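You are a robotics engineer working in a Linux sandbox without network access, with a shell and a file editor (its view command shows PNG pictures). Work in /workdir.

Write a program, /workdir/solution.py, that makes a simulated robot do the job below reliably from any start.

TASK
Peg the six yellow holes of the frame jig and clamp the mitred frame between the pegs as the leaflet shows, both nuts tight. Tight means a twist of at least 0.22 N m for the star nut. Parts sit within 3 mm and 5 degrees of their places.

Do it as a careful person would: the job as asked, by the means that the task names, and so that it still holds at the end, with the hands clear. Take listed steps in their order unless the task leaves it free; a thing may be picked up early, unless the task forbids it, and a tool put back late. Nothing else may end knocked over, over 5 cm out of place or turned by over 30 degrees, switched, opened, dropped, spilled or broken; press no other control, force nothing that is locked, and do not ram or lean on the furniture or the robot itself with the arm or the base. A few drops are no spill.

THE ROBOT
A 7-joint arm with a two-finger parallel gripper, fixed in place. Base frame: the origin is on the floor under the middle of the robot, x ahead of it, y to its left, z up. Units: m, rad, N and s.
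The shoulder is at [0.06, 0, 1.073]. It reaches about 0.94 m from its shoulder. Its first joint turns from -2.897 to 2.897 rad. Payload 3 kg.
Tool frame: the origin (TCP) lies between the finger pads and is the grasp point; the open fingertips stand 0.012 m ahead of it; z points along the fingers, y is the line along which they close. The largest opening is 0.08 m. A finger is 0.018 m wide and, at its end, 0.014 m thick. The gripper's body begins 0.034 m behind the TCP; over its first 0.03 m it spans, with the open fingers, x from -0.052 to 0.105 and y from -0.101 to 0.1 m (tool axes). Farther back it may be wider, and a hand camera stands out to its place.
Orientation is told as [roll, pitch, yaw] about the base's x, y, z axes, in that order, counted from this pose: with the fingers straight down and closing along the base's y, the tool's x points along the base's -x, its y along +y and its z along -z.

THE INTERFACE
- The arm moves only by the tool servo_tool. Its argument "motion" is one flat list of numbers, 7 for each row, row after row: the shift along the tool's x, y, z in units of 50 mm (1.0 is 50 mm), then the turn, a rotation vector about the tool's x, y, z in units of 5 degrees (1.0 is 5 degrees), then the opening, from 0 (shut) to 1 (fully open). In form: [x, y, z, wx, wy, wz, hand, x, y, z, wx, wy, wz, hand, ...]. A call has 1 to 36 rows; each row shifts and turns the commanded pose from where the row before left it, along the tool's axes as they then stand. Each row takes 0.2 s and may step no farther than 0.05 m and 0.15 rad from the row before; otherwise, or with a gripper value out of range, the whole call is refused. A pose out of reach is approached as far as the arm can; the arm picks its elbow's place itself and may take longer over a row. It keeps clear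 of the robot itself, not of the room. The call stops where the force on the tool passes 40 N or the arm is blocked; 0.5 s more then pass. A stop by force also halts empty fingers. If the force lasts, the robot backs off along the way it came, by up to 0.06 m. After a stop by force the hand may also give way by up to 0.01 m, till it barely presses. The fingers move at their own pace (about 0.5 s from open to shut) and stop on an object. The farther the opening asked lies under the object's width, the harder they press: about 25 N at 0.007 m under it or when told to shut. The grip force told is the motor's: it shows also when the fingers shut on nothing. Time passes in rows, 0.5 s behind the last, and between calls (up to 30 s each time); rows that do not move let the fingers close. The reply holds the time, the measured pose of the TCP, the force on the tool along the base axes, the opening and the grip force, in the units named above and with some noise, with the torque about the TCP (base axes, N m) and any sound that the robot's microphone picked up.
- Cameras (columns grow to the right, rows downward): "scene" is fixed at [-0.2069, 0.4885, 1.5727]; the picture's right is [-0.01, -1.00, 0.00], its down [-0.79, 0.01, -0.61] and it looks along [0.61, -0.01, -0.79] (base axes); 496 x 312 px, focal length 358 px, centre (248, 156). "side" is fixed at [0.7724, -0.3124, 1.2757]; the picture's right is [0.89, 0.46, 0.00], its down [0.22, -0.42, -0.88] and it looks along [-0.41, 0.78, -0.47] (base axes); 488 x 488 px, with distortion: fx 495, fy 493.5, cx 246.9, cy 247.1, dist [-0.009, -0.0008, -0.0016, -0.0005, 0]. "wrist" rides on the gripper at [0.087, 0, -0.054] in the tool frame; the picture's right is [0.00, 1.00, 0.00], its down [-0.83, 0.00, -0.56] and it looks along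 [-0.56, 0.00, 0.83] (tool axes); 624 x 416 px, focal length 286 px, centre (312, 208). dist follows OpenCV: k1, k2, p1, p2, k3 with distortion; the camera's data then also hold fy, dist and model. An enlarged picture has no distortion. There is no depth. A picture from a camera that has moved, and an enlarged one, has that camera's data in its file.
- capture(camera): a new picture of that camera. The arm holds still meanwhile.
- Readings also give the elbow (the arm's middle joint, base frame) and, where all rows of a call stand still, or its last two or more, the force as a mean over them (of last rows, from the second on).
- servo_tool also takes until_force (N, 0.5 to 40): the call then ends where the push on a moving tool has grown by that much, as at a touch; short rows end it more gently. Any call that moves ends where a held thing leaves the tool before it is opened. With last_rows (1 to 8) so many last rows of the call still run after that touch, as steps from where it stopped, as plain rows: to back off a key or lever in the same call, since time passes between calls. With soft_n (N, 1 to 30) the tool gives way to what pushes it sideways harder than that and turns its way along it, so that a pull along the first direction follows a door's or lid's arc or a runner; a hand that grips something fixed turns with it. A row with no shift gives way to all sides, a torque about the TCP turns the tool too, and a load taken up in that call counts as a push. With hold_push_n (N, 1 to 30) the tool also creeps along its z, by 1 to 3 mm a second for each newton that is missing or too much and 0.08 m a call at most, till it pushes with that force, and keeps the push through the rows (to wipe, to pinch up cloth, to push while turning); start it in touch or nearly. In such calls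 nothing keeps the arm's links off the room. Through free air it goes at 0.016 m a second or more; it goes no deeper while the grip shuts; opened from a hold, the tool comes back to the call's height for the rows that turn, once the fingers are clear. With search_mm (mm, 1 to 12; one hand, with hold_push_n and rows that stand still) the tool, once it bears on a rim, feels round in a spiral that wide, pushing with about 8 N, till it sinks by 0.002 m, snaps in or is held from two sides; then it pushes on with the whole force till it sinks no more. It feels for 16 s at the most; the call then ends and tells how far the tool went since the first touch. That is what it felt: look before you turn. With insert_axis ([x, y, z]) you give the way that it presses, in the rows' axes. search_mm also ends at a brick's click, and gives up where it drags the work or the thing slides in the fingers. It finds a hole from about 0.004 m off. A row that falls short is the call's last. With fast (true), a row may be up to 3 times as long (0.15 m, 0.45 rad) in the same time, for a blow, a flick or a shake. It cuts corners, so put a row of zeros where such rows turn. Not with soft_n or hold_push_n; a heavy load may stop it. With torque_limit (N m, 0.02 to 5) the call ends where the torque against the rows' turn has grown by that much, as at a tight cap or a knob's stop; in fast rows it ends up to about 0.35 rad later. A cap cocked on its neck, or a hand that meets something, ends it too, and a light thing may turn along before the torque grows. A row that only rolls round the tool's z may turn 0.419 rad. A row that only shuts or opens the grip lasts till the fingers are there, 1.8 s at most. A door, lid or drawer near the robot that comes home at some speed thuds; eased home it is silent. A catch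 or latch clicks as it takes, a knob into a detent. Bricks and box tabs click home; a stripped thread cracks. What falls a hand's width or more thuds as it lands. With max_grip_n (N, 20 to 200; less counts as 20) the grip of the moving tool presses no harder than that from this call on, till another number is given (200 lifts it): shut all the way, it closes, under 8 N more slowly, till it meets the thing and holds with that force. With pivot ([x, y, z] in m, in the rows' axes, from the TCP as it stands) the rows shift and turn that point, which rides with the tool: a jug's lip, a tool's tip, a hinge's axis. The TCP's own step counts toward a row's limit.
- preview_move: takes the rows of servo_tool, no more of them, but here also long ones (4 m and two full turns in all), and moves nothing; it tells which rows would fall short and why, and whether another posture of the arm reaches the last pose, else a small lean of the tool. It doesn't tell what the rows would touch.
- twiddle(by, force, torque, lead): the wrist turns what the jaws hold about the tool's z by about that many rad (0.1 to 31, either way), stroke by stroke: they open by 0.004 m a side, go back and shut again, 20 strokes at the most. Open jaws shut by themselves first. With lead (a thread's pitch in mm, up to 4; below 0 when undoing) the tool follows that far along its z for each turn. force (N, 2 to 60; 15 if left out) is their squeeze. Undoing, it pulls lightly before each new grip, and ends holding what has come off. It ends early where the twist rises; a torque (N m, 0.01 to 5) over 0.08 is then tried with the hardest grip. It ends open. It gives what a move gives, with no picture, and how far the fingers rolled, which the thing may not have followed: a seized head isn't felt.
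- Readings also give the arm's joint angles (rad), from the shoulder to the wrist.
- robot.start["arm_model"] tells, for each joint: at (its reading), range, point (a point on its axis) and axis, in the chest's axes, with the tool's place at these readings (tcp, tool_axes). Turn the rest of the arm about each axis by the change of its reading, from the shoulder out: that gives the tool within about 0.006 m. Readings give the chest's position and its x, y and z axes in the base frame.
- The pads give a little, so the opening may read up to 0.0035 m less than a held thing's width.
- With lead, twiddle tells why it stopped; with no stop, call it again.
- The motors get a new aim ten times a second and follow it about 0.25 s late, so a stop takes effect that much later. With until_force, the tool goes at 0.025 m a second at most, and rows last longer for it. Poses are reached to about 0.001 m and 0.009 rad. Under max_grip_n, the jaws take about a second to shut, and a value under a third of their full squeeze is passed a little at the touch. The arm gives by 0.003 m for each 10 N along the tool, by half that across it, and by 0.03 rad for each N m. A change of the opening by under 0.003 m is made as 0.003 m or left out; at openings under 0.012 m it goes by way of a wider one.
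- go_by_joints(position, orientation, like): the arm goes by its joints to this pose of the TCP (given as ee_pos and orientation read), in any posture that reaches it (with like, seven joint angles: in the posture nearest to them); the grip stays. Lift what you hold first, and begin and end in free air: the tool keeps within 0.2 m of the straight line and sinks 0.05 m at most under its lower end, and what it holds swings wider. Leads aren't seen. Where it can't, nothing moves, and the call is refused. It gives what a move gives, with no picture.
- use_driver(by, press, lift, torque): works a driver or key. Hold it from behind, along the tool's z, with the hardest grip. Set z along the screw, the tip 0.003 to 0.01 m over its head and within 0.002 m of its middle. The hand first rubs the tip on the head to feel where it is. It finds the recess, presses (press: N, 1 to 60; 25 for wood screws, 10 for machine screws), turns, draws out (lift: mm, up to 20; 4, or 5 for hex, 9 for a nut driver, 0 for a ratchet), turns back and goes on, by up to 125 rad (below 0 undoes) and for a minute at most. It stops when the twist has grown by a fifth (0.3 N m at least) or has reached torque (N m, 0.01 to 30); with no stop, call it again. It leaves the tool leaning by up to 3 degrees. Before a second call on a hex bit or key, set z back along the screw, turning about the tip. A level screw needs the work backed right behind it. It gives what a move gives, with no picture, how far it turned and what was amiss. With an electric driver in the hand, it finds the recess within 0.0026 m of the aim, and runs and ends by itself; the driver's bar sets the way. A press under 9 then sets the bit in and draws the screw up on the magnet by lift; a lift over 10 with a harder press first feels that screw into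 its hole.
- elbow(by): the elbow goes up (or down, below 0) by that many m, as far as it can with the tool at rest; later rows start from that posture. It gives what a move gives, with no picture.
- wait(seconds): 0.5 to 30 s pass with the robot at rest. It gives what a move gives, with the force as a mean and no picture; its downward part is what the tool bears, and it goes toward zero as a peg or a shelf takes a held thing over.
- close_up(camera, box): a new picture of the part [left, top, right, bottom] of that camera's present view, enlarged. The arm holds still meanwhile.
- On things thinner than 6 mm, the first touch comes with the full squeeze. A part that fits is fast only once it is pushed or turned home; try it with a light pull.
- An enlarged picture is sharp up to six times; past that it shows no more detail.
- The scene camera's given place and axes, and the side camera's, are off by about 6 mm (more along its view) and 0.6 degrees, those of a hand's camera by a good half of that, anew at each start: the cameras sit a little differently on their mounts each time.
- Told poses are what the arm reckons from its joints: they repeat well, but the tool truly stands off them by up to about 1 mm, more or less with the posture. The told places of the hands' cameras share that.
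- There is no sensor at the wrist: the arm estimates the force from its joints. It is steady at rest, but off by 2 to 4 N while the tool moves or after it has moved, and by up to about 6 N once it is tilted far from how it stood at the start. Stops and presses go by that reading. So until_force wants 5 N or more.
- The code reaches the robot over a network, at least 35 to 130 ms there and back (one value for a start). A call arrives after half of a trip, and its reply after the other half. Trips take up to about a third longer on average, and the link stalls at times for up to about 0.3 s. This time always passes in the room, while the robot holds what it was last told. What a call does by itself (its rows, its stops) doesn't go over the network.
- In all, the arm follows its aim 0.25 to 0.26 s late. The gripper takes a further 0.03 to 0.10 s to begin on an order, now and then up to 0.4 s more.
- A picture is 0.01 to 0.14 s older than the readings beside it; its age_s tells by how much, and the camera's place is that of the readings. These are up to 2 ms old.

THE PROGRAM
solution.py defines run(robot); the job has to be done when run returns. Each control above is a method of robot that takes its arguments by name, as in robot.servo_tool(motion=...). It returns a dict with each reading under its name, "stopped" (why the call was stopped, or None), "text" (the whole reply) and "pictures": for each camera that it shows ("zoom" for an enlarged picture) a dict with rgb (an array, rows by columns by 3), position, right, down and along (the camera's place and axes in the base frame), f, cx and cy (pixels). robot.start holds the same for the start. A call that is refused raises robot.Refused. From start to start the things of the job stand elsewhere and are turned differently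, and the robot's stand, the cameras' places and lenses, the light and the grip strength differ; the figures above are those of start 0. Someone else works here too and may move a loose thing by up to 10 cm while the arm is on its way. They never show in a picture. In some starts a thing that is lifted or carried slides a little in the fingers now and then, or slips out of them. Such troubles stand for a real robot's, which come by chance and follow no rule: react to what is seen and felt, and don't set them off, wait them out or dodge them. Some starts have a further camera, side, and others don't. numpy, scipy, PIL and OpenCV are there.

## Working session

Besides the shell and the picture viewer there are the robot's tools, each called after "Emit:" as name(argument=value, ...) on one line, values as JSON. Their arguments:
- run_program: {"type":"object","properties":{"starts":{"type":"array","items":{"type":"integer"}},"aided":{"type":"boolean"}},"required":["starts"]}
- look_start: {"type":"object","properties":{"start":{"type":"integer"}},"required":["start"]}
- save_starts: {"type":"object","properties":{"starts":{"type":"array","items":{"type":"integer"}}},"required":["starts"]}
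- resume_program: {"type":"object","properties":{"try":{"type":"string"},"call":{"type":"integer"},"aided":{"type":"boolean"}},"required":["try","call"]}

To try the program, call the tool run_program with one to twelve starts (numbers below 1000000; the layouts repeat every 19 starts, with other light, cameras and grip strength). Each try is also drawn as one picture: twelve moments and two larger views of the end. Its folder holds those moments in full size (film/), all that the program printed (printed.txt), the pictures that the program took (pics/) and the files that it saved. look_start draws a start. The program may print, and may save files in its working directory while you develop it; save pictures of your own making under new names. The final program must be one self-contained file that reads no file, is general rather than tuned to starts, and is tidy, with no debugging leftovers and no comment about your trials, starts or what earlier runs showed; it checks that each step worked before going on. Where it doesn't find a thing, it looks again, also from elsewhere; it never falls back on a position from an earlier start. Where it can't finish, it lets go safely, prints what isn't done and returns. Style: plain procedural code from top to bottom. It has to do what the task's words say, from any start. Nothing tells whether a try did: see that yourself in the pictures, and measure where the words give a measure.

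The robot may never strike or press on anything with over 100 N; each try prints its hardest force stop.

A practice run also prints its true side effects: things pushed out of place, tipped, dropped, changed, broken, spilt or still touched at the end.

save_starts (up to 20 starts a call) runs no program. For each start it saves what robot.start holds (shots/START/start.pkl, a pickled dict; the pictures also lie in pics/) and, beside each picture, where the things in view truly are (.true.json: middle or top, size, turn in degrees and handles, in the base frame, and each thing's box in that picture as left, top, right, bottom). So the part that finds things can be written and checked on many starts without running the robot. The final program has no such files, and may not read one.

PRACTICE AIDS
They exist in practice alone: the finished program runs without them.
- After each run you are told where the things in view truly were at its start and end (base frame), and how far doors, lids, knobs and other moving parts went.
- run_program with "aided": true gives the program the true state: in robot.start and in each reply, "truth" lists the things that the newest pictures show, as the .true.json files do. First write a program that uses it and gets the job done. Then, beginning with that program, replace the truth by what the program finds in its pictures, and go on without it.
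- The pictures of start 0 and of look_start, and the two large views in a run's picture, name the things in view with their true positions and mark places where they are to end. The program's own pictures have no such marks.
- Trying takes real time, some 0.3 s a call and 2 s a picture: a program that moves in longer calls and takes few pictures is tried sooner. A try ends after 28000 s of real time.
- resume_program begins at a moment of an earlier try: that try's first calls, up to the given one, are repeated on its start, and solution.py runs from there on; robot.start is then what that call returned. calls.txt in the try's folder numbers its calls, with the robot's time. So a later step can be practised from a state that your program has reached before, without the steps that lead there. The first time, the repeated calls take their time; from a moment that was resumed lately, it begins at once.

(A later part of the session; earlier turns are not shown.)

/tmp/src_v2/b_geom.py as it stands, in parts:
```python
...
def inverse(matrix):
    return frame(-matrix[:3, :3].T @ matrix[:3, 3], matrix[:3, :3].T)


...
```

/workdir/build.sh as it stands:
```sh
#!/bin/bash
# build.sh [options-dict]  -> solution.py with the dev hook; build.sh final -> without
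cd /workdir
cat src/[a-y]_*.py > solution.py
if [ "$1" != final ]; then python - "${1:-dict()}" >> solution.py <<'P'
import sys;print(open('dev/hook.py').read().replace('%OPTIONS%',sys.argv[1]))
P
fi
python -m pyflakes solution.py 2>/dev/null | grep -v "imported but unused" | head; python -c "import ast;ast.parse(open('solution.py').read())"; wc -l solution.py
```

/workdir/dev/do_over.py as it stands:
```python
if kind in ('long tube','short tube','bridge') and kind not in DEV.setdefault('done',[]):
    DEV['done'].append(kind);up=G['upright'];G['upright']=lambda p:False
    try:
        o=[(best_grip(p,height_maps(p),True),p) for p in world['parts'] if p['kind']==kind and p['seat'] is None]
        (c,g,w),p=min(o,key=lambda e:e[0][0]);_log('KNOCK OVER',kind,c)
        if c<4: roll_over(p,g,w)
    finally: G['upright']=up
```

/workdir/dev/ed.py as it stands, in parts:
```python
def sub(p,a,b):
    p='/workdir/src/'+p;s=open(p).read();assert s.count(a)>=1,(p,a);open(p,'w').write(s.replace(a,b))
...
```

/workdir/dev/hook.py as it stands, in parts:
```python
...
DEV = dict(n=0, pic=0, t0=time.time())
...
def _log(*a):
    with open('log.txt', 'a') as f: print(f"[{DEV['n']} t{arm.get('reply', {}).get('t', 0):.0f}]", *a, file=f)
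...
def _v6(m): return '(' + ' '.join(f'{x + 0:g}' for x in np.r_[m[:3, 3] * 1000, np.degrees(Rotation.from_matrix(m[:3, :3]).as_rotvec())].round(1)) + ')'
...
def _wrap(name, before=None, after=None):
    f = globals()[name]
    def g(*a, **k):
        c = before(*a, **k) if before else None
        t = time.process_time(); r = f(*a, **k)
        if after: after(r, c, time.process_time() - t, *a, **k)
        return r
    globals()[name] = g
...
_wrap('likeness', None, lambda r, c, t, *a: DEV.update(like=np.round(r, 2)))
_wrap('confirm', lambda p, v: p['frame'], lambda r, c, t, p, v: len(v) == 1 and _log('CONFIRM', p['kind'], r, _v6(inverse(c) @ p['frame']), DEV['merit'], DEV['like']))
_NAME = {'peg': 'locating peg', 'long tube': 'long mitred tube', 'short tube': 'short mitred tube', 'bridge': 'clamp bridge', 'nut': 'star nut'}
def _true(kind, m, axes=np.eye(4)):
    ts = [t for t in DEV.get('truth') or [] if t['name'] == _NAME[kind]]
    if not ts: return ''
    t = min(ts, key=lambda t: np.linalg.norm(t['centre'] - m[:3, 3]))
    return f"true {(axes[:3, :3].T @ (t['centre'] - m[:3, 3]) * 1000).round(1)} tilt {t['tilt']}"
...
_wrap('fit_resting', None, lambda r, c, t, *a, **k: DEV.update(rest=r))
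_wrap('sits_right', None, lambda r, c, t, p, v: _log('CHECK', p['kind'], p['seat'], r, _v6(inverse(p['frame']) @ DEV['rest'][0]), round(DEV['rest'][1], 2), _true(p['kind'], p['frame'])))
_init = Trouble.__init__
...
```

```bash
cd /workdir && cat src/h_plan.py src/i_look.py
```

```text
# ---------------------------------------------------------------- room for the hand
# Heights on the map count from the top of the jig's plate.

def learn_rack():
    """The pegs' rack, as a bar under the row of pegs."""
    row = np.array([part["frame"][:3, 3] for part in world["parts"] if part["kind"] == "peg"])
    if len(row) >= 2:
        along = np.linalg.svd(row[:, :2] - row[:, :2].mean(0))[2][0]
        bar = level_frame(*row[:, :2].mean(0), world["jig"][2, 3] - PLATE_HEIGHT, math.atan2(along[1], along[0]))
        ends = apply(inverse(bar), row)[:, 0]
        world["rack"] = apply(bar, box_corners((ends.min() - 0.024, ends.max() + 0.024), (-0.02, 0.02), (0, RACK_HEIGHT)))


def learn_clutter(views):
    """How high other things can stand at most: up to where some view sees the bare bench behind them."""
    grid, solids, states = cells(), known_solids() + rack_solids(), []
    for view in views:
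        warmth, _, brightness = (tints(view) - world["wood"]).transpose(2, 0, 1)
        dark_wood = cv2.morphologyEx(((warmth > 0.1) & (brightness < -0.5)).astype(np.uint8), cv2.MORPH_OPEN, np.ones((11, 11)))
        odd = (colour_map(view, "grey") > 0.5) | (dark_wood > 0)
        states.append(np.where(covered(view, solids, 4), 2, odd * (1 - 0.1 * (brightness > 0.3))).astype(np.float32))

    def state_at(height):
        points = apply(world["jig"], grid + [0, 0, height - PLATE_HEIGHT])
        return np.min([sample(state, project(view, points), 2) for view, state in zip(views, states)], 0)

    ground, kernel = state_at(0), np.ones((3, 3), np.uint8)
    wood = cv2.morphologyEx((ground < 0.3).astype(np.uint8), cv2.MORPH_OPEN, kernel, iterations=5)
    world["bench"] = fill(np.zeros_like(wood), np.argwhere(wood)[:, ::-1].astype(float))
    standing = (ground > 0.5) & (ground < 1.01) & ((world["bench"] > 0) | (grid[..., 1] > 0))
    standing = cv2.morphologyEx(standing.astype(np.uint8), cv2.MORPH_OPEN, kernel) > 0
    blobs, count = ndimage.label(standing)
    clutter = np.zeros(ground.shape, np.float32)
    for height in np.arange(0.01, 0.27, 0.01):
        clutter[standing] = height
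        standing &= state_at(height) > 0.5
    world["leaflets"] = np.zeros_like(clutter)
    for blob in (blobs == label for label in range(1, count + 1)):
        if blob.sum() * CELL ** 2 > 0.006 and (ground[blob] < 0.95).mean() > 0.4:
            behind = np.maximum.accumulate(blob, axis=0)
            world["leaflets"] = np.maximum(world["leaflets"], np.minimum(behind.cumsum(0) * CELL * LEAFLET_SLOPE, 0.27))
            clutter[behind] = 0
    world["clutter"] = clutter


def height_maps(without=None):
    """Fine maps of what stands about.

    They hold the heights of known things with a narrow and a wide margin, those of the clutter's foot and top,
    and how far the bare ground reaches round each cell.
    """
    size = tuple(np.round((MAP_HIGH - MAP_LOW) / FINE_CELL).astype(int))
    known, clutter = [cv2.warpAffine(world[name].astype(np.float32), np.eye(2, 3) * CELL / FINE_CELL, size) - PLATE_HEIGHT
                      for name in ("leaflets", "clutter")]
    bench = cv2.resize(world["bench"], size, interpolation=cv2.INTER_NEAREST) > 0
    before_bench = (bench.cumsum(0) == 0) & bench.any(0)
    known[before_bench] = clutter[before_bench] = -0.2
    solids = np.full_like(known, -1)
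    for solid in sorted([*known_solids(without), *rack_solids()], key=lambda solid: solid[:, 2].max()):
        fill(solids, to_map(solid) * CELL / FINE_CELL, solid[:, 2].max() - world["jig"][2, 3])
    known, clutter = np.maximum(known, solids), grown(clutter, 2)
    bare = bench & (np.maximum(known, clutter) < 0.002 - PLATE_HEIGHT)
    return dict(narrow=grown(known, 1), wide=grown(known, 6), foot=np.minimum(clutter, 0.02 - PLATE_HEIGHT), top=clutter,
                ground=cv2.distanceTransform(bare.astype(np.uint8), cv2.DIST_L2, 5) * FINE_CELL)


def map_cells(points):
    limit = np.round((MAP_HIGH - MAP_LOW) / FINE_CELL) - 1
    return tuple(np.clip(to_map(points) * CELL / FINE_CELL, 0, limit).round().astype(int).T[::-1])


def room_round(points, maps):
    return maps["ground"][map_cells(points)].min()


def gaps(points, maps):
    """How high the lowest of these points is over each of the maps."""
    under, heights = map_cells(points), points[:, 2] - world["jig"][2, 3]
    return {name: (heights - maps[name][under]).min() for name in ("narrow", "wide", "foot", "top")}


def hand_body():
    shell = box_surface((-0.021, 0.021), (-0.102, 0.102), (-0.105, -0.034), 0.006)
    shell[:, 0] *= np.interp(shell[:, 2], [-0.075, -0.034], [1.55, 1])
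    wrist = [circle(0.055, z, 24) for z in np.arange(-0.26, -0.1, 0.015)]
    return np.concatenate([shell, *wrist, box_surface((0.07, 0.105), (-0.02, 0.02), (-0.07, -0.036), 0.007),
                           box_surface((-0.052, 0.07), (-0.02, 0.02), (-0.09, -0.06), 0.008)])


HAND_BODY = hand_body()
FINGER = box_surface((-0.009, 0.009), (0, 0.014), (-0.034, 0.012), 0.0045)
FINGER[:, :2] *= np.c_[np.interp(FINGER[:, 2], [-0.022, -0.005], [1.17, 1]), np.interp(FINGER[:, 2], [-0.022, -0.005], [1.85, 1])]


def hand_points(opening):
    finger = FINGER + [0, opening / 2, 0]
    return np.concatenate([HAND_BODY, finger, finger * [1, -1, 1]])


def crowding(points, maps):
    """A cost for points of the hand or of its load being here; infinite where they would hit a known thing."""
    gap = gaps(points, maps)
    if gap["narrow"] < 0.0015:
        return math.inf
    return 0.7 * (gap["wide"] < 0) + 3 * (gap["foot"] < 0) + 0.4 * (gap["top"] < 0) + 25 * max(0, -gap["top"])


def pose_cost(tool, opening, maps):
    pose = tool_pose(tool)
    if not (reachable(pose) and reachable(raised(pose, HOVER))):
        return math.inf
    knocks = sum(np.linalg.norm((pose - other)[:2]) < 0.012 and np.linalg.norm((pose - other)[3:]) < 0.25 for other in world["knocks"])
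    strain = 0.3 * (spare_reach(pose) < 0.02) + 0.2 * (spare_roll(pose) < 0.4)
    return crowding(apply(tool, hand_points(opening)), maps) + strain + 2 * knocks


# ---------------------------------------------------------------- choosing grips
# A grip is the tool's frame in the frame of the part.

def seat_frames(kind):
    """The places of this kind of part in the jig's frame."""
    if kind == "peg":
        return [level_frame(x, y, 0.008, 0) for x, y in YELLOW_HOLES]
    if kind == "long tube":
        return [level_frame(0, -0.052, 0.01, 0), level_frame(0, 0.052, 0.01, math.pi)]
    if kind == "short tube":
        return [level_frame(0.077, 0, 0.01, math.pi / 2), level_frame(-0.077, 0, 0.01, -math.pi / 2)]
    return [level_frame(x, y, 0.028 if kind == "bridge" else 0.047, math.pi / 2) for x, y in STUDS]


def spins(kind):
    """The turns about its upright axis that leave a part looking the same."""
    count = {"peg": 24, "nut": 6, "bridge": 2}.get(kind, 1)
    return [level_frame(0, 0, 0, 2 * math.pi * k / count) for k in range(count)]


def free_seats(kind):
    taken = [part["seat"] for part in world["parts"] if part["kind"] == kind]
    return [seat for seat in range(SHAPES[kind]["count"]) if seat not in taken]


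def fingertip_drop(pitch):
    return 0.012 * math.cos(pitch) + 0.009 * abs(math.sin(pitch))


def upright(part):
    return part["frame"][2, 2] > 0.8


def level_at(part):
    """The level frame in the middle of a part; its x runs along a long part, or to the top of a lying round one."""
    matrix = part["frame"]
    along = matrix[:3, 2] if part["kind"] in ROUND and abs(matrix[2, 2]) < 0.8 else matrix[:3, 0]
    return level_frame(*matrix[:3, 3], math.atan2(along[1], along[0]))


def grip_width(kind, grip):
    return np.ptp(SHAPES[kind]["points"] @ grip[:3, 1])


def grips(part):
    """All ways to hold a part, each with its cost and whether it serves to seat the part or to set it upright."""
    kind, shape = part["kind"], SHAPES[part["kind"]]
    base = np.eye(4) if upright(part) else inverse(part["frame"]) @ level_at(part)
    heights = apply(inverse(base), shape["points"])[:, 2]
    steps = round(shape["span"] / 0.004)
    shifts, usual = np.arange(-steps, steps + 1) * 0.004, heights.max() - GRIP_DEPTH[kind]
    turns = spins(kind if kind in ROUND and abs(base[2, 2]) > 0.8 else "bridge")
    if kind in ROUND and not upright(part):
        shifts, usual = [(shape["height"] / 2 - GRIP_DEPTH[kind]) * base[2, 0]], 0
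    for shift, turn, pitch, shallow in itertools.product(shifts, turns, PITCHES, (0,) if kind in ROUND else (0, 1)):
        height = max(heights.max() + 0.002 if shallow else usual, heights.min() + fingertip_drop(pitch) + 0.003)
        grip = base @ frame([shift, 0, height]) @ turn @ tool_frame([0, 0, 0, 0, pitch, 0])
        cost = (shift / 0.025) ** 2 + (pitch / 0.35) ** 2 + 0.1 * abs(pitch) + 0.9 * shallow
        if upright(part):
            end_unseen = apply(inverse(grip), shape["points"])[:, 0].max() > CAMERA_PLACE[0] + 0.01
            yield grip, cost + 0.5 * end_unseen, abs(shift) <= SEATING_SHIFT[kind] and abs(pitch) <= SEATING_PITCH[kind]
        elif kind in ROUND:
            serves = pitch > 0.75 and (base @ turn)[2, 0] > -0.1
            yield grip, 2 - 2 * pitch if serves else 1 + abs(pitch), serves
        else:
            serves = -shift * turn[0, 0] > 0.034 and pitch <= 0
            yield grip, 50 * abs(abs(shift) - 0.044) + 2 * abs(pitch + 0.25) + shallow if serves else cost, serves


def seats_at_once(part):
    """Tells whether a part can go from where it lies to its seat in one grip."""
    return upright(part) or part["kind"] == "peg" and part["frame"][2, 2] > -0.3


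def widest_opening(width, tool, maps):
    """The opening with which to come down round a part of this width, and the cost of that."""
    return min((pose_cost(tool, width + play, maps) + cost, width + play) for play, cost in ((0.016, 0), (0.010, 0.3), (0.005, 0.9)))[::-1]


def best_seat(kind, grip, maps):
    """The cost, the number and the frame (in the jig's) of the best free seat for a part that is held so."""
    options = []
    for seat in free_seats(kind)[:1 if kind == "peg" else None]:
        for spin in spins(kind)[::2 if kind == "peg" else 1]:
            place = seat_frames(kind)[seat] @ spin
            tool = world["jig"] @ place @ grip
            swing = abs(tool_pose(tool)[5] - arm["aim"][5])
            options.append((pose_cost(tool, SHAPES[kind]["width"] + RELEASE_PLAY, maps) + 0.03 * swing, seat, place))
    return min(options, key=lambda option: option[0])


def best_grip(part, maps, serving):
    """The cost, the grip and the opening of the best way to pick a part up, if need be of those that serve."""
    best = math.inf, None, None
    for grip, cost, serves in sorted(grips(part), key=lambda option: option[1]):
        if cost >= best[0]:
            break
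        if serves or not serving:
            tool = part["frame"] @ grip
            opening, extra = widest_opening(grip_width(part["kind"], grip), tool, maps)
            cost += extra + 0.03 * abs(tool_pose(tool)[5] - arm["aim"][5])
            if serving and seats_at_once(part) and cost < best[0]:
                cost += best_seat(part["kind"], grip, maps)[0]
            if cost < best[0]:
                best = cost, grip, opening
    return best


def rolling_frames(part, grip, maps):
    """The frames through which a long part is rolled from its side, with the held end out over the bench's edge.

    The last is the one in which it then lies flat. Gives None if there is no room.
    """
    kind, shift, options = part["kind"], grip[0, 3], []
    points, opening = SHAPES[kind]["points"], grip_width(kind, grip) + 0.02
    for x, slant, way, out in itertools.product(np.arange(-0.3, 0.31, 0.025), (0, 0.3, -0.3, 0.55, -0.55), (1, -1), (0.015, 0.021)):
        edge = MAP_LOW[1] + CELL * world["bench"][:, round((x - MAP_LOW[0]) / CELL)].argmax()
        level = world["jig"] @ level_frame(x, edge - out, 0, slant - math.copysign(math.pi / 2, shift)) @ frame([-shift, 0, 0])
        frames = [level @ resting_frame(kind, turned([way * roll, 0, 0]) @ lie_of(part)) for roll in (*ROLLS, math.pi / 2)]
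        frames[-1] = right_way_up(frames[-1])
        footing = abs(shift) * math.cos(slant) - out
        if footing > 0.013 and spare_roll(tool_pose(frames[0] @ grip)) > 1.4:
            tools = [frames[0] @ grip, frames[3] @ grip, frames[-2] @ grip, frames[-2] @ grip @ frame([0, 0, -0.035])]
            hand = apply(tools[-1], HAND_BODY)
            over_stand = hand[np.linalg.norm(hand[:, :2], axis=1) < STAND_RADIUS, 2] < frames[0][2, 3] + 0.02
            if not over_stand.any() and crowding(apply(frames[-1], points) + [0, 0, 0.003], maps) < 0.1:
                cost = max(pose_cost(tool, opening, maps) for tool in tools) - 30 * min(footing, 0.025)
                options.append((cost + 0.5 * np.linalg.norm((frames[0] - part["frame"])[:3, 3]), frames))
    options = [(cost + best_grip(dict(kind=kind, frame=frames[-1]), maps, True)[0], frames)
               for cost, frames in sorted(options, key=lambda option: option[0])[:10] if cost < 3]
    return min(options, key=lambda option: option[0], default=(0, None))[1]


def right_way_up(matrix):
    """The upright frame of a long part that lies flat; upside down it looks the same."""
    return matrix if matrix[2, 2] > 0 else matrix @ nudge([0, 0, 0, 0, math.pi, 0])


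def lie_of(part):
    """How a part is to be turned to rest on the bench as it rests now."""
    return np.eye(3) if upright(part) else (inverse(level_at(part)) @ part["frame"])[:3, :3]


def resting_spots(kind, rest, maps, near):
    """Frames on the bare bench for a part, the roomy ones first and of these the nearest."""
    options = []
    for x, y in itertools.product(np.arange(-0.4, 0.41, 0.025), np.arange(-0.2, 0.21, 0.025)):
        if room_round(apply(world["jig"], [[x, y, 0]]), maps) > 0.02:
            for yaw in np.arange(8) * math.pi / 4:
                matrix = world["jig"] @ level_frame(x, y, 0, yaw) @ rest
                room = room_round(apply(matrix, SHAPES[kind]["points"]), maps)
                if room > 0.01:
                    options.append((np.linalg.norm(matrix[:2, 3] - near[:2]) - 12 * min(room, 0.035), matrix))
    return [matrix for _, matrix in sorted(options, key=lambda option: option[0])]


def drag_way(part, tool, maps, arrived):
    """The shifts, step by step, by which the tool can slide a part to where it has arrived, or None."""
    body = apply(part["frame"], SHAPES[part["kind"]]["points"])
    axes = turned([0, 0, heading(part["frame"])])[:, :2] * 0.01
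    queue, done = [(0, [(0, 0)], room_round(body, maps))], {(0, 0)}
    while queue:
        cost, way, room = heapq.heappop(queue)
        if len(way) > 2 and room > 0.008 and all(arrived(frame(axes @ cell) @ part["frame"]) for cell in way[-2:]):
            return [axes @ cell for cell in way]
        for step in itertools.product((-1, 0, 1), repeat=2):
            cell = way[-1][0] + step[0], way[-1][1] + step[1]
            if cell not in done and math.hypot(*cell) < 35:
                done.add(cell)
                new_room = room_round(body + axes @ cell, maps)
                if new_room >= min(room, 0.005):
                    extra = pose_cost(frame(axes @ cell) @ tool, DRAG_OPENING, maps) + 0.02 / (new_room + 0.002)
                    if extra < math.inf:
                        heapq.heappush(queue, (cost + math.hypot(*step) * (1 + extra), way + [cell], new_room))
    return None


def best_drag(part, maps):
    """The tool's frames for sliding a long part by its top to where it can be gripped, or None."""
    kind = part["kind"]
    top = level_frame(*part["frame"][:2, 3], top_of(kind, part["frame"])[:, 2].max(), heading(part["frame"]))
    presses = [top @ tool_frame([0, 0, fingertip_drop(pitch), 0, pitch, yaw])
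               for pitch in (0, 0.3, -0.2, 0.5) for yaw in (math.pi / 2, -math.pi / 2)]
    presses = [tool for tool in presses if pose_cost(tool, DRAG_OPENING, maps) < 3]
    plain = sorted(grips(part), key=lambda option: option[1])
    for choice, limit in (([grip for grip, _, fit in plain if fit][:12], 0.5), ([grip for grip, _, _ in plain[::7]], 1.1)):
        for tool in presses[:3] if choice else []:
            way = drag_way(part, tool, maps, lambda matrix: any(
                pose_cost(matrix @ grip, SHAPES[kind]["width"] + 0.016, maps) < limit for grip in choice))
            if way:
                return [frame(shift) @ tool for shift in way]
    return None


# ---------------------------------------------------------------- going about the bench

def forget(part):
    world["parts"] = [other for other in world["parts"] if other is not part]


def check_hold():
    part = arm["held"]
    if part and arm["opening"] < grip_width(part["kind"], part["grip"]) - 0.008:
        arm["held"] = None
        forget(part)
        raise Trouble(f"the {part['kind']} slipped out of the fingers")


def go(*goals, **options):
    """A move that must not meet anything."""
    arrived = move(*goals, **options)
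    if not arrived and not arm["reply"]["stopped"] and np.linalg.norm((arm["pose"] - goals[-1])[:3]) < 0.02:
        arrived = move(goals[-1], rest=1)
    if not arrived:
        move(rest=2)
    check_hold()
    if not arrived:
        world["knocks"].append(np.array(goals[-1]))
        raise Trouble("the arm did not get through")


def way_cost(way, points, maps):
    cost = 0
    for start, goal in zip(way, way[1:]):
        count = math.ceil(max(np.linalg.norm((goal - start)[:3]) / 0.015, np.linalg.norm((goal - start)[3:]) / 0.12))
        for pose in np.linspace(start, goal, count + 1)[:-1]:
            gap = gaps(apply(tool_frame(pose), points), maps)
            cost += 60 * max(0, 0.014 - gap["wide"]) + 6 * max(0, 0.005 - gap["top"]) + (spare_reach(pose) < 0.004)
    return cost


def travel(goal, hand=None):
    """Go to a pose over what stands on the bench: as low as is safe, and drawn back from the leaflet if need be."""
    start, maps, part = arm["aim"], height_maps(), arm["held"]
    points = hand_points(max(arm["opening"], hand or 0))
    if part:
        points = np.r_[points, apply(inverse(part["grip"]), SHAPES[part["kind"]]["points"] - [0, 0, 0.006])]
    best = math.inf, None
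    for height, pull in itertools.product((0, 0.06, 0.075, 0.09, 0.105, 0.13, 0.17, 0.23), (0, 0.06, 0.14)):
        ends = [at_height(pose, max(pose[2], world["jig"][2, 3] + height)) for pose in (start, goal)]
        back = np.r_[-pull * world["jig"][:3, 1], 0, 0, 0]
        way = [ends[0], ends[0] + back, ends[1] + back, ends[1]] if pull else ends
        cost = 2 * (height + pull)
        if cost < best[0]:
            best = min(best, (cost + way_cost(way, points, maps), way), key=lambda option: option[0])
    way = [*best[1], goal]
    corners = [pose for before, pose in zip([start, *way], way) if np.abs(pose - before).max() > 1e-4] or [goal]
    go(*np.repeat(corners, 2, axis=0), hand=hand)


# ---------------------------------------------------------------- looking about

def first_sight():
    """A rough frame of the jig: from the first pictures, or else from views round the robot."""
    views = [view_of(picture, camera == "wrist") for camera, picture in arm["robot"].start["pictures"].items()]
    start = arm["aim"].copy()
    for swing in (0, 0.45, 0.9, 0.2, -0.45, -0.9, None):
        jig, rings = max(map(jig_from_rings, views), key=lambda sight: sight[1])
        if rings >= 4:
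            return jig
        if swing is not None:
            bearing = azimuth(start) + swing
            place = arm["shoulder"][:2] + 0.45 * np.array([math.cos(bearing), math.sin(bearing)])
            go(np.r_[place, start[2], 0, 0, bearing], rest=1)
            views = [capture(), capture("scene")]
    raise Trouble("the jig is nowhere to be seen")


def survey_views(jig, aside, carry):
    """Pictures of the jig and of the bench round it; aside turns each view by that angle."""
    views = []
    for x, y, distance, turn, pitch in SURVEY:
        pose = viewpoint(apply(jig, [x, y, -0.03]), distance, heading(jig) + math.pi / 2 + turn + aside,
                         np.arange(pitch, -0.4, -0.1))
        if pose is not None:
            carry(pose, hand=FULL_OPENING)
            views.append(capture())
    return views


def survey():
    """Find the jig, the true seat of the hand camera, the parts, and what else stands about."""
    def straight(pose, hand):
        go(pose, hand=hand, rest=1)

    jig = first_sight()
    views = survey_views(jig, 0, straight)
    jig, arm["mount"] = calibrate(views, jig)
    for view in views:
        view["camera"] = view["told"] @ arm["mount"]
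    world.update(jig=jig, parts=[])
    learn_wood(views)
    find_parts(views, 0.8, False)
    for aside, least in ((0.3, 0.77), (-0.3, 0.68)):
        if any(map(missing, SHAPES)):
            views = survey_views(jig, aside, straight)
            review(views, least, False)
    learn_rack()
    learn_clutter(views)


def confirm(part, views, within=0.02):
    """Bring the frame of a resting part up to date. Tells whether the views show it within this way of where it was."""
    merit, matrix = judge(views, part["kind"], part["frame"], known_solids(part), (8, 4, 2))
    there = merit > LIKELY and np.linalg.norm((matrix - part["frame"])[:3, 3]) < within
    if there:
        part["frame"] = matrix
    return there


def review(views, least=LIKELY, toppled=True):
    """Forget the loose parts that are not where they were, and find the missing ones."""
    for part in world["parts"]:
        near = views_of(views, part["frame"]) if part["seat"] is None else []
        if near and likeness(near, part["kind"], part["frame"], known_solids(part))[1] > 0.6 and not confirm(part, near):
            forget(part)
    find_parts(views, least, toppled)


def views_round(point, distance, count):
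    """Pictures of a place from up to this many sides."""
    maps, options, views = height_maps(), [], []
    for turn in (0, 0.9, -0.9, 1.6, -1.6):
        pose = viewpoint(point, distance, azimuth(point) + turn, np.arange(0.35, -0.4, -0.1))
        if pose is not None:
            options.append((crowding(apply(tool_frame(raised(pose, -0.02)), hand_points(FULL_OPENING)), maps) + 0.1 * abs(turn), pose))
    for cost, pose in sorted(options, key=lambda option: option[0])[:count]:
        if cost < 2:
            travel(pose, FULL_OPENING)
            views.append(capture())
    return views


def look_again(point):
    """Look over the bench near a point, and over all of it if a part is then missing."""
    review(views_round(np.r_[point[:2], world["jig"][2, 3] - 0.03], 0.3, 3))
    for aside in (0, -0.3):
        if any(map(missing, SHAPES)):
            review(survey_views(world["jig"], aside, travel))


def look_at_hold(part):
    """See how the part sits in the fingers. Gives the jig's frame as the same picture shows it."""
    view, kind = capture(), part["kind"]
    expected, tube = view["tool"] @ inverse(part["grip"]), kind.endswith("tube")

    def fit(start, spread, lengthwise=1.0):
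        about = view["tool"] @ nudge(start)
        matrix, support, _ = fit_part([view], kind, about @ inverse(part["grip"]), about, spread, (7, 4, 2), (), lengthwise)
        ends = end_support([view], kind, matrix, ()) if tube else None
        return support if ends is None else (2 * support + ends) / 3, matrix

    def slid(x, z, pitch):
        merit, matrix = fit([x, 0, z, 0, pitch, 0], [0.003, 0.0004, 0.003, 0.003, 0.05, 0.003])
        return merit - 3 * displacement(kind, matrix, expected), matrix

    merit, matrix = fit(np.zeros(6), [0.0012, 0.0004, 0.0008, 0.003, 0.01, 0.003], 0.005 if tube else 1)
    merit = slid(0, 0, 0)[0] if tube else merit
    if merit < 0.75:
        starts = itertools.product((0, -0.006, 0.006, -0.012, 0.012), (0, 0.006), (0, -0.12, 0.12, -0.25, 0.25))
        best, moved = max(itertools.starmap(slid, starts), key=lambda entry: entry[0])
        if best > max(merit + 0.08, 0.6):
            matrix = moved
    part["grip"] = inverse(matrix) @ view["tool"]
    return jig_in(view, solids_of(kind, matrix))


def jig_in(view, solids):
    """The jig's frame as one picture shows it; it differs a little with the arm's posture."""
    spread = [0.001] * 3 + [0.002] * 3
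    jig, support, samples = fit_shape([view], world["jig"], jig_edges, spread, (5, 3, 2), known_solids()[2:] + solids)
    return jig if support * samples > 25 else world["jig"]


def displacement(kind, one, other):
    """How far the farthest point of a part lies from itself in two frames."""
    points = SHAPES[kind]["points"]
    return np.linalg.norm(apply(one, points) - apply(other, points), axis=1).max()
```

```bash
cd /workdir && cat src/j_act.py
```

```text
# ---------------------------------------------------------------- handling a part

def feel_down(*goals):
    """Move slowly through the poses, the last bit slower still, and stop at a touch. Tells whether there was none."""
    before, last = [arm["aim"], *goals][-2:]
    way = np.linalg.norm((last - before)[:3])
    creep = [last + (before - last) * left / way for left in (0.006, 0.004, 0.002) if left < way]
    arrived = move(*goals[:-1], *creep, last, step=0.005, until_force=TOUCH, pressing=True)
    check_hold()
    return arrived


def press_down(rows, **options):
    """Bear straight down for a while, so that a part that has caught or is aslant in the fingers settles."""
    down = tool_frame(arm["pose"])[:3, :3].T @ [0, 0, -1]
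    move(rest=rows, insert_axis=down.tolist(), pressing=True, **options)
    arm["aim"] = arm["pose"].copy()
    check_hold()


def came_down(pose, slack):
    """Tells whether the tool has come to within this slack of a pose's height, if need be by pressing."""
    if arm["pose"][2] > pose[2] + slack:
        press_down(8, hold_push_n=SETTLE)
    return arm["pose"][2] < pose[2] + slack


def rise():
    go(raised(arm["aim"], HOVER), step=0.025)


def approach(part, offset, opening):
    """Come over a loose part and look at it closely. Gives the pose of the tool at this offset from it."""
    travel(raised(tool_pose(part["frame"] @ offset), HOVER), opening)
    if not confirm(part, [capture()], 0.004):
        if not confirm(part, views_round(part["frame"][:3, 3], 0.25, 3), 0.004):
            forget(part)
            raise Trouble(f"the {part['kind']} is not where it was")
        travel(raised(tool_pose(part["frame"] @ offset), HOVER), opening)
    pose = tool_pose(part["frame"] @ offset, arm["aim"][5])
    go(raised(pose, HOVER - 0.01))
    return pose


def pick(part, grip, opening):
    kind = part["kind"]
    pose = approach(part, grip, opening)
    if not feel_down(pose):
        world["knocks"].append(pose)
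        rise()
        raise Trouble(f"the fingers came down on something at the {kind}")
    set_fingers(0)
    if abs(arm["opening"] - grip_width(kind, grip)) > 0.004:
        world["knocks"].append(pose)
        forget(part)
        set_fingers(opening)
        rise()
        raise Trouble(f"the fingers did not close on the {kind}")
    off = inverse(part["frame"] @ grip) @ tool_frame(arm["pose"])
    part.update(grip=grip @ nudge([off[0, 3], 0, off[2, 3], 0, off[0, 2], 0]), home=part["frame"], frame=None, seat=None)
    arm["held"] = part
    rise()


def let_go(part, matrix, tightening=False):
    part["frame"], arm["held"] = matrix, None
    if tightening:
        tighten(part)
    else:
        set_fingers(grip_width(part["kind"], part["grip"]) + RELEASE_PLAY)
    rise()


def carrying_pose(part, matrix, step=(0, 0, 0, 0, 0, 0)):
    """The pose that brings the held part to a frame, or to this step from it."""
    return tool_pose(matrix @ nudge(step) @ part["grip"], arm["aim"][5])


def put_down(part, matrix):
    travel(raised(tool_pose(matrix @ part["grip"]), HOVER))
    look_at_hold(part)
    pose = carrying_pose(part, matrix)
    go(raised(pose, HOVER - 0.01))
    feel_down(raised(pose, -0.001))
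    if not came_down(pose, 0.007):
        world["knocks"].append(pose)
        rise()
        raise Trouble(f"something is in the way where the {part['kind']} was to be put down")
    let_go(part, matrix)


def spot_for(part, grip, rotation, maps, near):
    """A place on the bench where a part that is held and turned so can be put down and then be handled well, or None."""
    kind, best = part["kind"], (6, None)
    spots = (matrix for matrix in resting_spots(kind, resting_frame(kind, rotation), maps, near)
             if pose_cost(matrix @ grip, grip_width(kind, grip) + RELEASE_PLAY, maps) < 1.2)
    for matrix in itertools.islice(spots, 40):
        best = min(best, (best_grip(dict(kind=kind, frame=matrix), maps, True)[0], matrix), key=lambda option: option[0])
        if best[0] < 1.3:
            break
    return best[1]


def drag(part, tools):
    """Press the fingertips on a part and slide it by moving them through these frames."""
    pose = approach(part, inverse(part["frame"]) @ tools[0], DRAG_OPENING)
    forget(part)
    if feel_down(raised(pose, 0.003)):
        move(rest=8, hold_push_n=PRESS, pressing=True)
        if arm["pose"][2] > pose[2] - 0.004:
            way = [arm["aim"] + np.r_[(tool - tools[0])[:3, 3], 0, 0, 0] for tool in tools[1:]]
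            move(*way, step=0.005, hold_push_n=PRESS, pressing=True)
    arm["aim"] = arm["pose"].copy()
    rise()
    look_again(arm["pose"])


def roll_over(part, grip, opening):
    """Lay a long part flat. The hand can roll that far only beyond the bench's edge. Tells whether there was room."""
    frames = rolling_frames(part, grip, height_maps(part))
    if frames is None:
        return False
    pick(part, grip, opening)
    travel(raised(tool_pose(frames[0] @ part["grip"]), HOVER))
    poses = [carrying_pose(part, matrix) for matrix in frames[:-1]]
    go(*[raised(pose, 0.018) for pose in poses], step=0.02)
    feel_down(raised(poses[-1], -0.001))
    set_fingers(grip_width(part["kind"], grip) + 0.02)
    part["frame"], arm["held"] = frames[-1], None
    back = tool_pose(tool_frame(arm["aim"]) @ frame([0, 0, -0.035]), arm["aim"][5])
    go(back, back, raised(back, 0.13), raised(poses[0], 0.13), step=0.025)
    look_again(part["frame"][:3, 3])
    return True


def stand_up(part, grip, opening):
    """Turn a fallen round part towards upright, as far as the hand can swing over the bench. Tells whether there was room."""
    tilt = math.acos(np.clip(part["frame"][2, 2], -1, 1))
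    pitch = max(LOWEST_PITCH, tool_pose(part["frame"] @ grip)[4] - tilt)
    rotation = (tool_frame([0, 0, 0, 0, pitch, 0]) @ inverse(grip))[:3, :3]
    spot = spot_for(part, grip, rotation, height_maps(part), part["frame"][:3, 3])
    if spot is not None:
        pick(part, grip, opening)
        put_down(part, spot)
        forget(part)
        look_again(spot[:3, 3])
    return spot is not None


def bring_out(part):
    """Move a part that cannot be handled well to where it can. Tells whether there was a way."""
    maps = height_maps(part)
    cost, grip, opening = best_grip(part, maps, False)
    tools = best_drag(part, maps) if cost > 3 and part["kind"] not in ROUND else None
    if tools:
        drag(part, tools)
        return True
    spot = None if grip is None else spot_for(part, grip, lie_of(part), maps, part["frame"][:3, 3])
    if spot is not None:
        pick(part, grip, opening)
        put_down(part, spot)
    return spot is not None


# ---------------------------------------------------------------- seating a part

def lower_long_tube(part, target):
    """Come down a little inside the two pegs, then push the tube against them. Tells whether it came down."""
    inside = carrying_pose(part, target, [0, 0.001, 0, 0, 0, 0])
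    go(raised(inside, HOVER - 0.01))
    feel_down(inside)
    if not came_down(inside, 0.0055):
        return False
    beside = at_height(carrying_pose(part, target, [0, -0.0012, 0, 0, 0, 0]), arm["aim"][2] + 0.0005)
    move(beside, step=0.0008, until_force=TOUCH, pressing=True)
    return True


def lower_short_tube(part, target):
    """Dip each end in turn and push its mitre home, then let the other end follow. Tells whether the tube came down."""
    def dipped(end, along, height, tilt=0.14):
        return carrying_pose(part, target, [along * end, -0.0004, height, 0, tilt * end, 0])

    near = math.copysign(1, part["grip"][0, 3])
    ends = [end for end in (-near, near) if spare_reach(dipped(end, 0, 0.04)) > 0.004] or [near]
    go(dipped(ends[0], -0.003, 0.043))
    for end in ends:
        if end != ends[0]:
            go(dipped(-end, 0, 0.02), dipped(-end, 0, 0.032), dipped(end, -0.003, 0.032), step=0.01)
        feel_down(dipped(end, -0.003, 0.02))
        if arm["pose"][2] > dipped(end, 0, 0.024)[2]:
            return False
        move(dipped(end, 0.003, 0.02), step=0.0012, rest=1, pressing=True)
    bottom = dipped(end, 0.0003, -0.0005, 0)
    feel_down(dipped(end, 0.0022, 0.013, 0.01), dipped(end, 0.0005, 0.012, 0), bottom)
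    return came_down(bottom, 0.006)


def lower_onto(part, target):
    """Bring a peg down into its hole, or a bridge or a nut over its stud, feeling for it if need be."""
    pose = raised(carrying_pose(part, target), THREAD_RUN * (part["kind"] == "nut"))
    go(at_height(pose, carrying_pose(part, target)[2] + HOVER - 0.015))
    feel_down(raised(pose, -0.001))
    if arm["pose"][2] > pose[2] + 0.003:
        press_down(3, hold_push_n=TOUCH, search_mm=4)
    return came_down(pose, 0.004)


def tighten(part):
    """Run a nut down its stud till the wrist feels it tight."""
    rolled, part["tight"] = 0, False
    for _ in range(6):
        reply = note(arm["robot"].twiddle(by=31, lead=THREAD_PITCH_MM, torque=NUT_TWIST))
        rolled += reply["fingers rolled"]
        if reply["stopped"]:
            part["tight"] = "torque" in reply["stopped"]
            break
    arm.update(aim=arm["pose"].copy(), hand=arm["opening"])


def seat(part):
    """Carry the held part to its seat, put it in, and look that it is there."""
    kind, maps = part["kind"], height_maps()
    lower = {"long tube": lower_long_tube, "short tube": lower_short_tube}.get(kind, lower_onto)
    _, number, place = best_seat(kind, part["grip"], maps)
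    for _ in range(3):
        if pose_cost(world["jig"] @ place @ part["grip"], SHAPES[kind]["width"] + RELEASE_PLAY, maps) == math.inf:
            break
        travel(raised(tool_pose(world["jig"] @ place @ part["grip"]), HOVER))
        before = part["grip"]
        target = look_at_hold(part) @ place
        if displacement(kind, inverse(before), inverse(part["grip"])) < 0.004:
            if lower(part, target):
                part["seat"] = number
                let_go(part, target, kind == "nut")
                return check_seat(part)
            rise()
            if kind.endswith("tube"):
                break
    raise Trouble(f"the {kind} would not go into its place")


def seen_in_seat(part, views):
    """The frame of a part in or by its seat as the views show it, or None."""
    kind, solids, fits = part["kind"], known_solids(part)[2:], []
    for along in (0, -0.005, 0.005, -0.01, 0.01) if kind == "long tube" else (0,):
        matrix, support, _ = fit_resting(views, kind, part["frame"] @ frame([along, 0, 0]), solids, (6, 3, 2))
        if kind == "long tube":
            support = (support + (end_support(views, kind, matrix, higher(solids, matrix)) or 0)) / 2
        fits.append((support - 10 * abs(along), matrix))
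    support, matrix = max(fits, key=lambda fit: fit[0])
    return matrix if support > 0.5 else None


def sits_right(part, views):
    """Tells whether the views show the part in its seat."""
    matrix = seen_in_seat(part, views) if views else None
    if matrix is None:
        return False
    off = inverse(jig_in(views[0], []) @ seat_frames(part["kind"])[part["seat"]]) @ matrix
    return np.linalg.norm(off[:2, 3]) < 0.0026 and (part["kind"] in ROUND or abs(wrap(heading(off), math.pi)) < 0.06)


def check_seat(part):
    """Look that a part sits in its seat; if it does not, it counts as loose again."""
    place = part["frame"][:3, 3]
    if not sits_right(part, views_round(place, 0.2, 1) if part["kind"] == "long tube" else [capture()]):
        views = views_round(place, 0.22, 3)
        if not sits_right(part, views):
            part.update(frame=seen_in_seat(part, views), seat=None)
            if part["frame"] is None:
                forget(part)
            raise Trouble(f"the {part['kind']} is not in its place")


# ---------------------------------------------------------------- the job

def fit_next(kind):
    """Seat the handiest loose part of this kind, or set it upright, or bring an awkward one out."""
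    loose = [part for part in world["parts"] if part["kind"] == kind and part["seat"] is None]
    if not loose:
        raise Trouble(f"a {kind} is missing")
    (cost, *plan), part = min(((best_grip(part, height_maps(part), True), part) for part in loose), key=lambda entry: entry[0][0])
    if cost > 4 and any(map(bring_out, loose)):
        return
    if cost == math.inf:
        raise Trouble(f"there is no way to grip a {kind}")
    if seats_at_once(part):
        pick(part, *plan)
        seat(part)
    elif not (stand_up if kind in ROUND else roll_over)(part, *plan):
        raise Trouble(f"there is no room to set a {kind} upright")


def empty_hand():
    part = arm["held"]
    if part:
        spot = spot_for(part, part["grip"], lie_of(dict(part, frame=part["home"])), height_maps(), arm["pose"])
        put_down(part, part["home"] if spot is None else spot)


def assemble():
    troubles, troubled = 0, False
    for kind in SHAPES:
        while free_seats(kind):
            try:
                if troubled:
                    empty_hand()
                    look_again(arm["pose"])
                    troubled = False
                fit_next(kind)
            except Trouble as trouble:
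                troubles, troubled = troubles + 1, True
                if troubles > PATIENCE:
                    raise
                print(f"Trying again: {trouble}.")


def run(robot):
    meet_robot(robot)
    try:
        survey()
        assemble()
        print("The frame is clamped in the jig and both nuts are tight.")
    except Trouble as trouble:
        print(f"Not done: {trouble}.")
    move(raised(arm["aim"], 0.1), hand=FULL_OPENING)
```

```bash
cd /workdir && python - <<'E'
exec(open('dev/ed.py').read())
sub('dev/hook.py',"_wrap('confirm', lambda p, v: p['frame'], lambda r, c, t, p, v: len(v) == 1 and _log('CONFIRM', p['kind'], r,","_wrap('confirm', lambda p, v, *a: p['frame'], lambda r, c, t, p, v, *a: (len(v) == 1 or a) and _log('CONFIRM', p['kind'], len(v), r,")
sub('dev/hook.py',"_wrap('sits_right', None, lambda r, c, t, p, v: _log('CHECK', p['kind'], p['seat'], r, _v6(inverse(p['frame']) @ DEV['rest'][0]), round(DEV['rest'][1], 2), _true(p['kind'], p['frame'])))",
"_wrap('seen_in_seat', None, lambda r, c, t, *a: DEV.update(seen=r))\n_wrap('sits_right', None, lambda r, c, t, p, v: _log('CHECK', p['kind'], p['seat'], r, DEV.get('seen') is not None and _v6(inverse(p['frame']) @ DEV['seen']), round(DEV['rest'][1], 2), _true(p['kind'], p['frame'])))")
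E
cat dev/ed.py; cat sm.sh lg.sh; ./build.sh "dict(stop='nut',patience=6,each=open('/workdir/dev/do_over.py').read())"
```

```text
def sub(p,a,b):
    p='/workdir/src/'+p;s=open(p).read();assert s.count(a)>=1,(p,a);open(p,'w').write(s.replace(a,b))
def func(p,name,new):
    """replace top-level function name in file p by new text ('' deletes)"""
    import re
    p='/workdir/src/'+p;s=open(p).read()
    m=re.search(r'^def '+name+r'\(.*?(?=\n\n\n|\n*\Z)',s,re.S|re.M);assert m,name
    s=s[:m.start()]+new.strip('\n')+s[m.end():] if new else s[:m.start()].rstrip('\n')+s[m.end():]
    open(p,'w').write(s)
#!/bin/bash
# sm.sh run pattern : filtered summary for each start of a batch
for d in runs/$1*; do echo "== $d"; grep -v "     " $d/log.txt | grep -E "$2" | cut -c1-${3:-150}; done
#!/bin/bash
# lg.sh run from to
awk -v a=$2 -v b=$3 '{n=substr($1,2)+0; if(n>=a&&n<=b)print}' runs/$1*/log.txt | sed -e "s/{'until_force': 8}/U8/; s/the force on the tool changed by as much as was asked[^']*/touch/; s/  */ /g; s/, /,/g" | cut -c1-${4:-210}
1735 solution.pyTraceback (most recent call last):
  File "<stdin>", line 2, in <module>
  File "<string>", line 2, in sub
FileNotFoundError: [Errno 2] No such file or directory: '/workdir/src/dev/hook.py'
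```

Emit:
run_program(starts=[15], aided=true)

```text
start 15: the program ran to its end; ended at 29 s after 18 calls; force stops 0; side effects: none; picture: runs/022_start15/film.png
truly, at the start (base frame, m): locating peg middle [0.156, 0.417, 0.772], turned -45.0 degrees; locating peg middle [0.19, 0.451, 0.772], turned -45.0 degrees; locating peg middle [0.223, 0.485, 0.772], turned -45.0 degrees; locating peg middle [0.257, 0.519, 0.772], turned -45.0 degrees; locating peg middle [0.291, 0.553, 0.772], turned -45.0 degrees; locating peg middle [0.325, 0.587, 0.772], turned -45.0 degrees; long mitred tube middle [0.243, 0.574, 0.75], turned 48.0 degrees; long mitred tube middle [0.183, 0.654, 0.75], turned -126.0 degrees; short mitred tube middle [0.267, 0.322, 0.75], turned -34.0 degrees; short mitred tube middle [0.369, 0.699, 0.75], turned 157.0 degrees; clamp bridge middle [0.393, 0.151, 0.748], turned 45.0 degrees; clamp bridge middle [0.724, 0.234, 0.748], turned -137.0 degrees; star nut middle [0.474, 0.214, 0.751], turned -139.0 degrees; star nut middle [0.572, 0.242, 0.751], turned -171.0 degrees; pointed upright middle [0.589, 0.08, 0.752], turned -45.0 degrees; left fixture clamp lever middle [0.676, -0.047, 0.892], turned to 98.0 degrees (shut 0.0, open 98.0)
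truly, at the end (base frame, m): locating peg middle [0.156, 0.417, 0.772], turned -45.0 degrees; locating peg middle [0.19, 0.451, 0.772], turned -45.0 degrees; locating peg middle [0.223, 0.485, 0.772], turned -45.0 degrees; locating peg middle [0.257, 0.519, 0.772], turned -45.0 degrees; locating peg middle [0.291, 0.553, 0.772], turned -45.0 degrees; locating peg middle [0.325, 0.587, 0.772], turned -45.0 degrees; long mitred tube middle [0.243, 0.574, 0.75], turned 48.0 degrees; long mitred tube middle [0.183, 0.654, 0.75], turned -126.0 degrees; short mitred tube middle [0.267, 0.322, 0.75], turned -34.0 degrees; short mitred tube middle [0.369, 0.699, 0.75], turned 157.0 degrees; clamp bridge middle [0.393, 0.151, 0.748], turned 45.0 degrees; clamp bridge middle [0.724, 0.234, 0.748], turned -137.0 degrees; star nut middle [0.474, 0.214, 0.751], turned -139.0 degrees; star nut middle [0.572, 0.242, 0.751], turned -171.0 degrees; grill rod middle [0.053, 0.583, 0.76], turned 45.0 degrees; grill rod middle [0.025, 0.612, 0.76], turned 45.0 degrees
truly, parts that move: left fixture clamp lever turns from 0 (shut) to 98 (open) degrees: 98 at the start, 98 to 98 on the way, 98 at the end
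"solution.py", line 1608, in fit_next
    pick(part, *plan)
    ~~~~^^^^^^^^^^^^^
  File "solution.py", line 1683, in g
    t = time.process_time(); r = f(*a, **k)
                                 ~^^^^^^^^^
  File "solution.py", line 1366, in pick
    pose = approach(part, grip, opening)
  File "solution.py", line 1354, in approach
    if not confirm(part, [capture()], 0.004):
           ~~~~~~~^^^^^^^^^^^^^^^^^^^^^^^^^^
  File "solution.py", line 1682, in g
    c = before(*a, **k) if before else None
        ~~~~~~^^^^^^^^^
TypeError: <lambda>() takes 2 positional arguments but 3 were given
```

```bash
cd /workdir && python - <<'E'
exec(open('dev/ed.py').read())
sub('../dev/hook.py',"_wrap('confirm', lambda p, v: p['frame'], lambda r, c, t, p, v: len(v) == 1 and _log('CONFIRM', p['kind'], r,","_wrap('confirm', lambda p, v, *a: p['frame'], lambda r, c, t, p, v, *a: (len(v) == 1 or a) and _log('CONFIRM', p['kind'], len(v), r,")
sub('../dev/hook.py',"_wrap('sits_right', None, lambda r, c, t, p, v: _log('CHECK', p['kind'], p['seat'], r, _v6(inverse(p['frame']) @ DEV['rest'][0]), round(DEV['rest'][1], 2), _true(p['kind'], p['frame'])))",
"_wrap('seen_in_seat', None, lambda r, c, t, *a: DEV.update(seen=r))\n_wrap('sits_right', None, lambda r, c, t, p, v: _log('CHECK', p['kind'], p['seat'], r, DEV.get('seen') is not None and _v6(inverse(p['frame']) @ DEV['seen']), round(DEV['rest'][1], 2), _true(p['kind'], p['frame'])))")
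E
./build.sh "dict(stop='nut',patience=6,each=open('/workdir/dev/do_over.py').read())"; grep -n "_wrap('confirm'" solution.py | cut -c1-120
```

```text
1736 solution.py
1705:_wrap('confirm', lambda p, v, *a: p['frame'], lambda r, c, t, p, v, *a: (len(v) == 1 or a) and _log('CONFIRM', p['k
```

Emit:
run_program(starts=[15], aided=true)

```text
start 15: the program ran to its end; ended at 528 s after 306 calls; force stops 0; side effects: none; picture: runs/023_start15/film.png
truly, at the start (base frame, m): locating peg middle [0.156, 0.417, 0.772], turned -45.0 degrees; locating peg middle [0.19, 0.451, 0.772], turned -45.0 degrees; locating peg middle [0.223, 0.485, 0.772], turned -45.0 degrees; locating peg middle [0.257, 0.519, 0.772], turned -45.0 degrees; locating peg middle [0.291, 0.553, 0.772], turned -45.0 degrees; locating peg middle [0.325, 0.587, 0.772], turned -45.0 degrees; long mitred tube middle [0.243, 0.574, 0.75], turned 48.0 degrees; long mitred tube middle [0.183, 0.654, 0.75], turned -126.0 degrees; short mitred tube middle [0.267, 0.322, 0.75], turned -34.0 degrees; short mitred tube middle [0.369, 0.699, 0.75], turned 157.0 degrees; clamp bridge middle [0.393, 0.151, 0.748], turned 45.0 degrees; clamp bridge middle [0.724, 0.234, 0.748], turned -137.0 degrees; star nut middle [0.474, 0.214, 0.751], turned -139.0 degrees; star nut middle [0.572, 0.242, 0.751], turned -171.0 degrees; pointed upright middle [0.589, 0.08, 0.752], turned -45.0 degrees; left fixture clamp lever middle [0.676, -0.047, 0.892], turned to 98.0 degrees (shut 0.0, open 98.0)
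truly, at the end (base frame, m): locating peg middle [0.446, 0.29, 0.788], turned -44.0 degrees; locating peg middle [0.339, 0.467, 0.788], turned -45.0 degrees; locating peg middle [0.41, 0.467, 0.788], turned -45.0 degrees; locating peg middle [0.304, 0.36, 0.788], turned -44.0 degrees; locating peg middle [0.375, 0.29, 0.788], turned -42.0 degrees; locating peg middle [0.481, 0.396, 0.788], turned -44.0 degrees; long mitred tube middle [0.355, 0.342, 0.79], turned -45.0 degrees; long mitred tube middle [0.429, 0.416, 0.79], turned -45.0 degrees; short mitred tube middle [0.447, 0.324, 0.79], turned 45.0 degrees; short mitred tube middle [0.337, 0.433, 0.79], turned -135.0 degrees; clamp bridge middle [0.421, 0.349, 0.808], turned 135.0 degrees; clamp bridge middle [0.363, 0.406, 0.808], turned -45.0 degrees; star nut middle [0.474, 0.214, 0.751], turned -139.0 degrees; star nut middle [0.572, 0.242, 0.751], turned -171.0 degrees; leaflet middle [0.634, 0.528, 0.873], turned -44.0 degrees; pointed upright middle [0.589, 0.08, 0.752], turned -45.0 degrees
truly, parts that move: left fixture clamp lever turns from 0 (shut) to 98 (open) degrees: 98 at the start, 98 to 98 on the way, 98 at the end
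Trying again: the short tube is not where it was.
```

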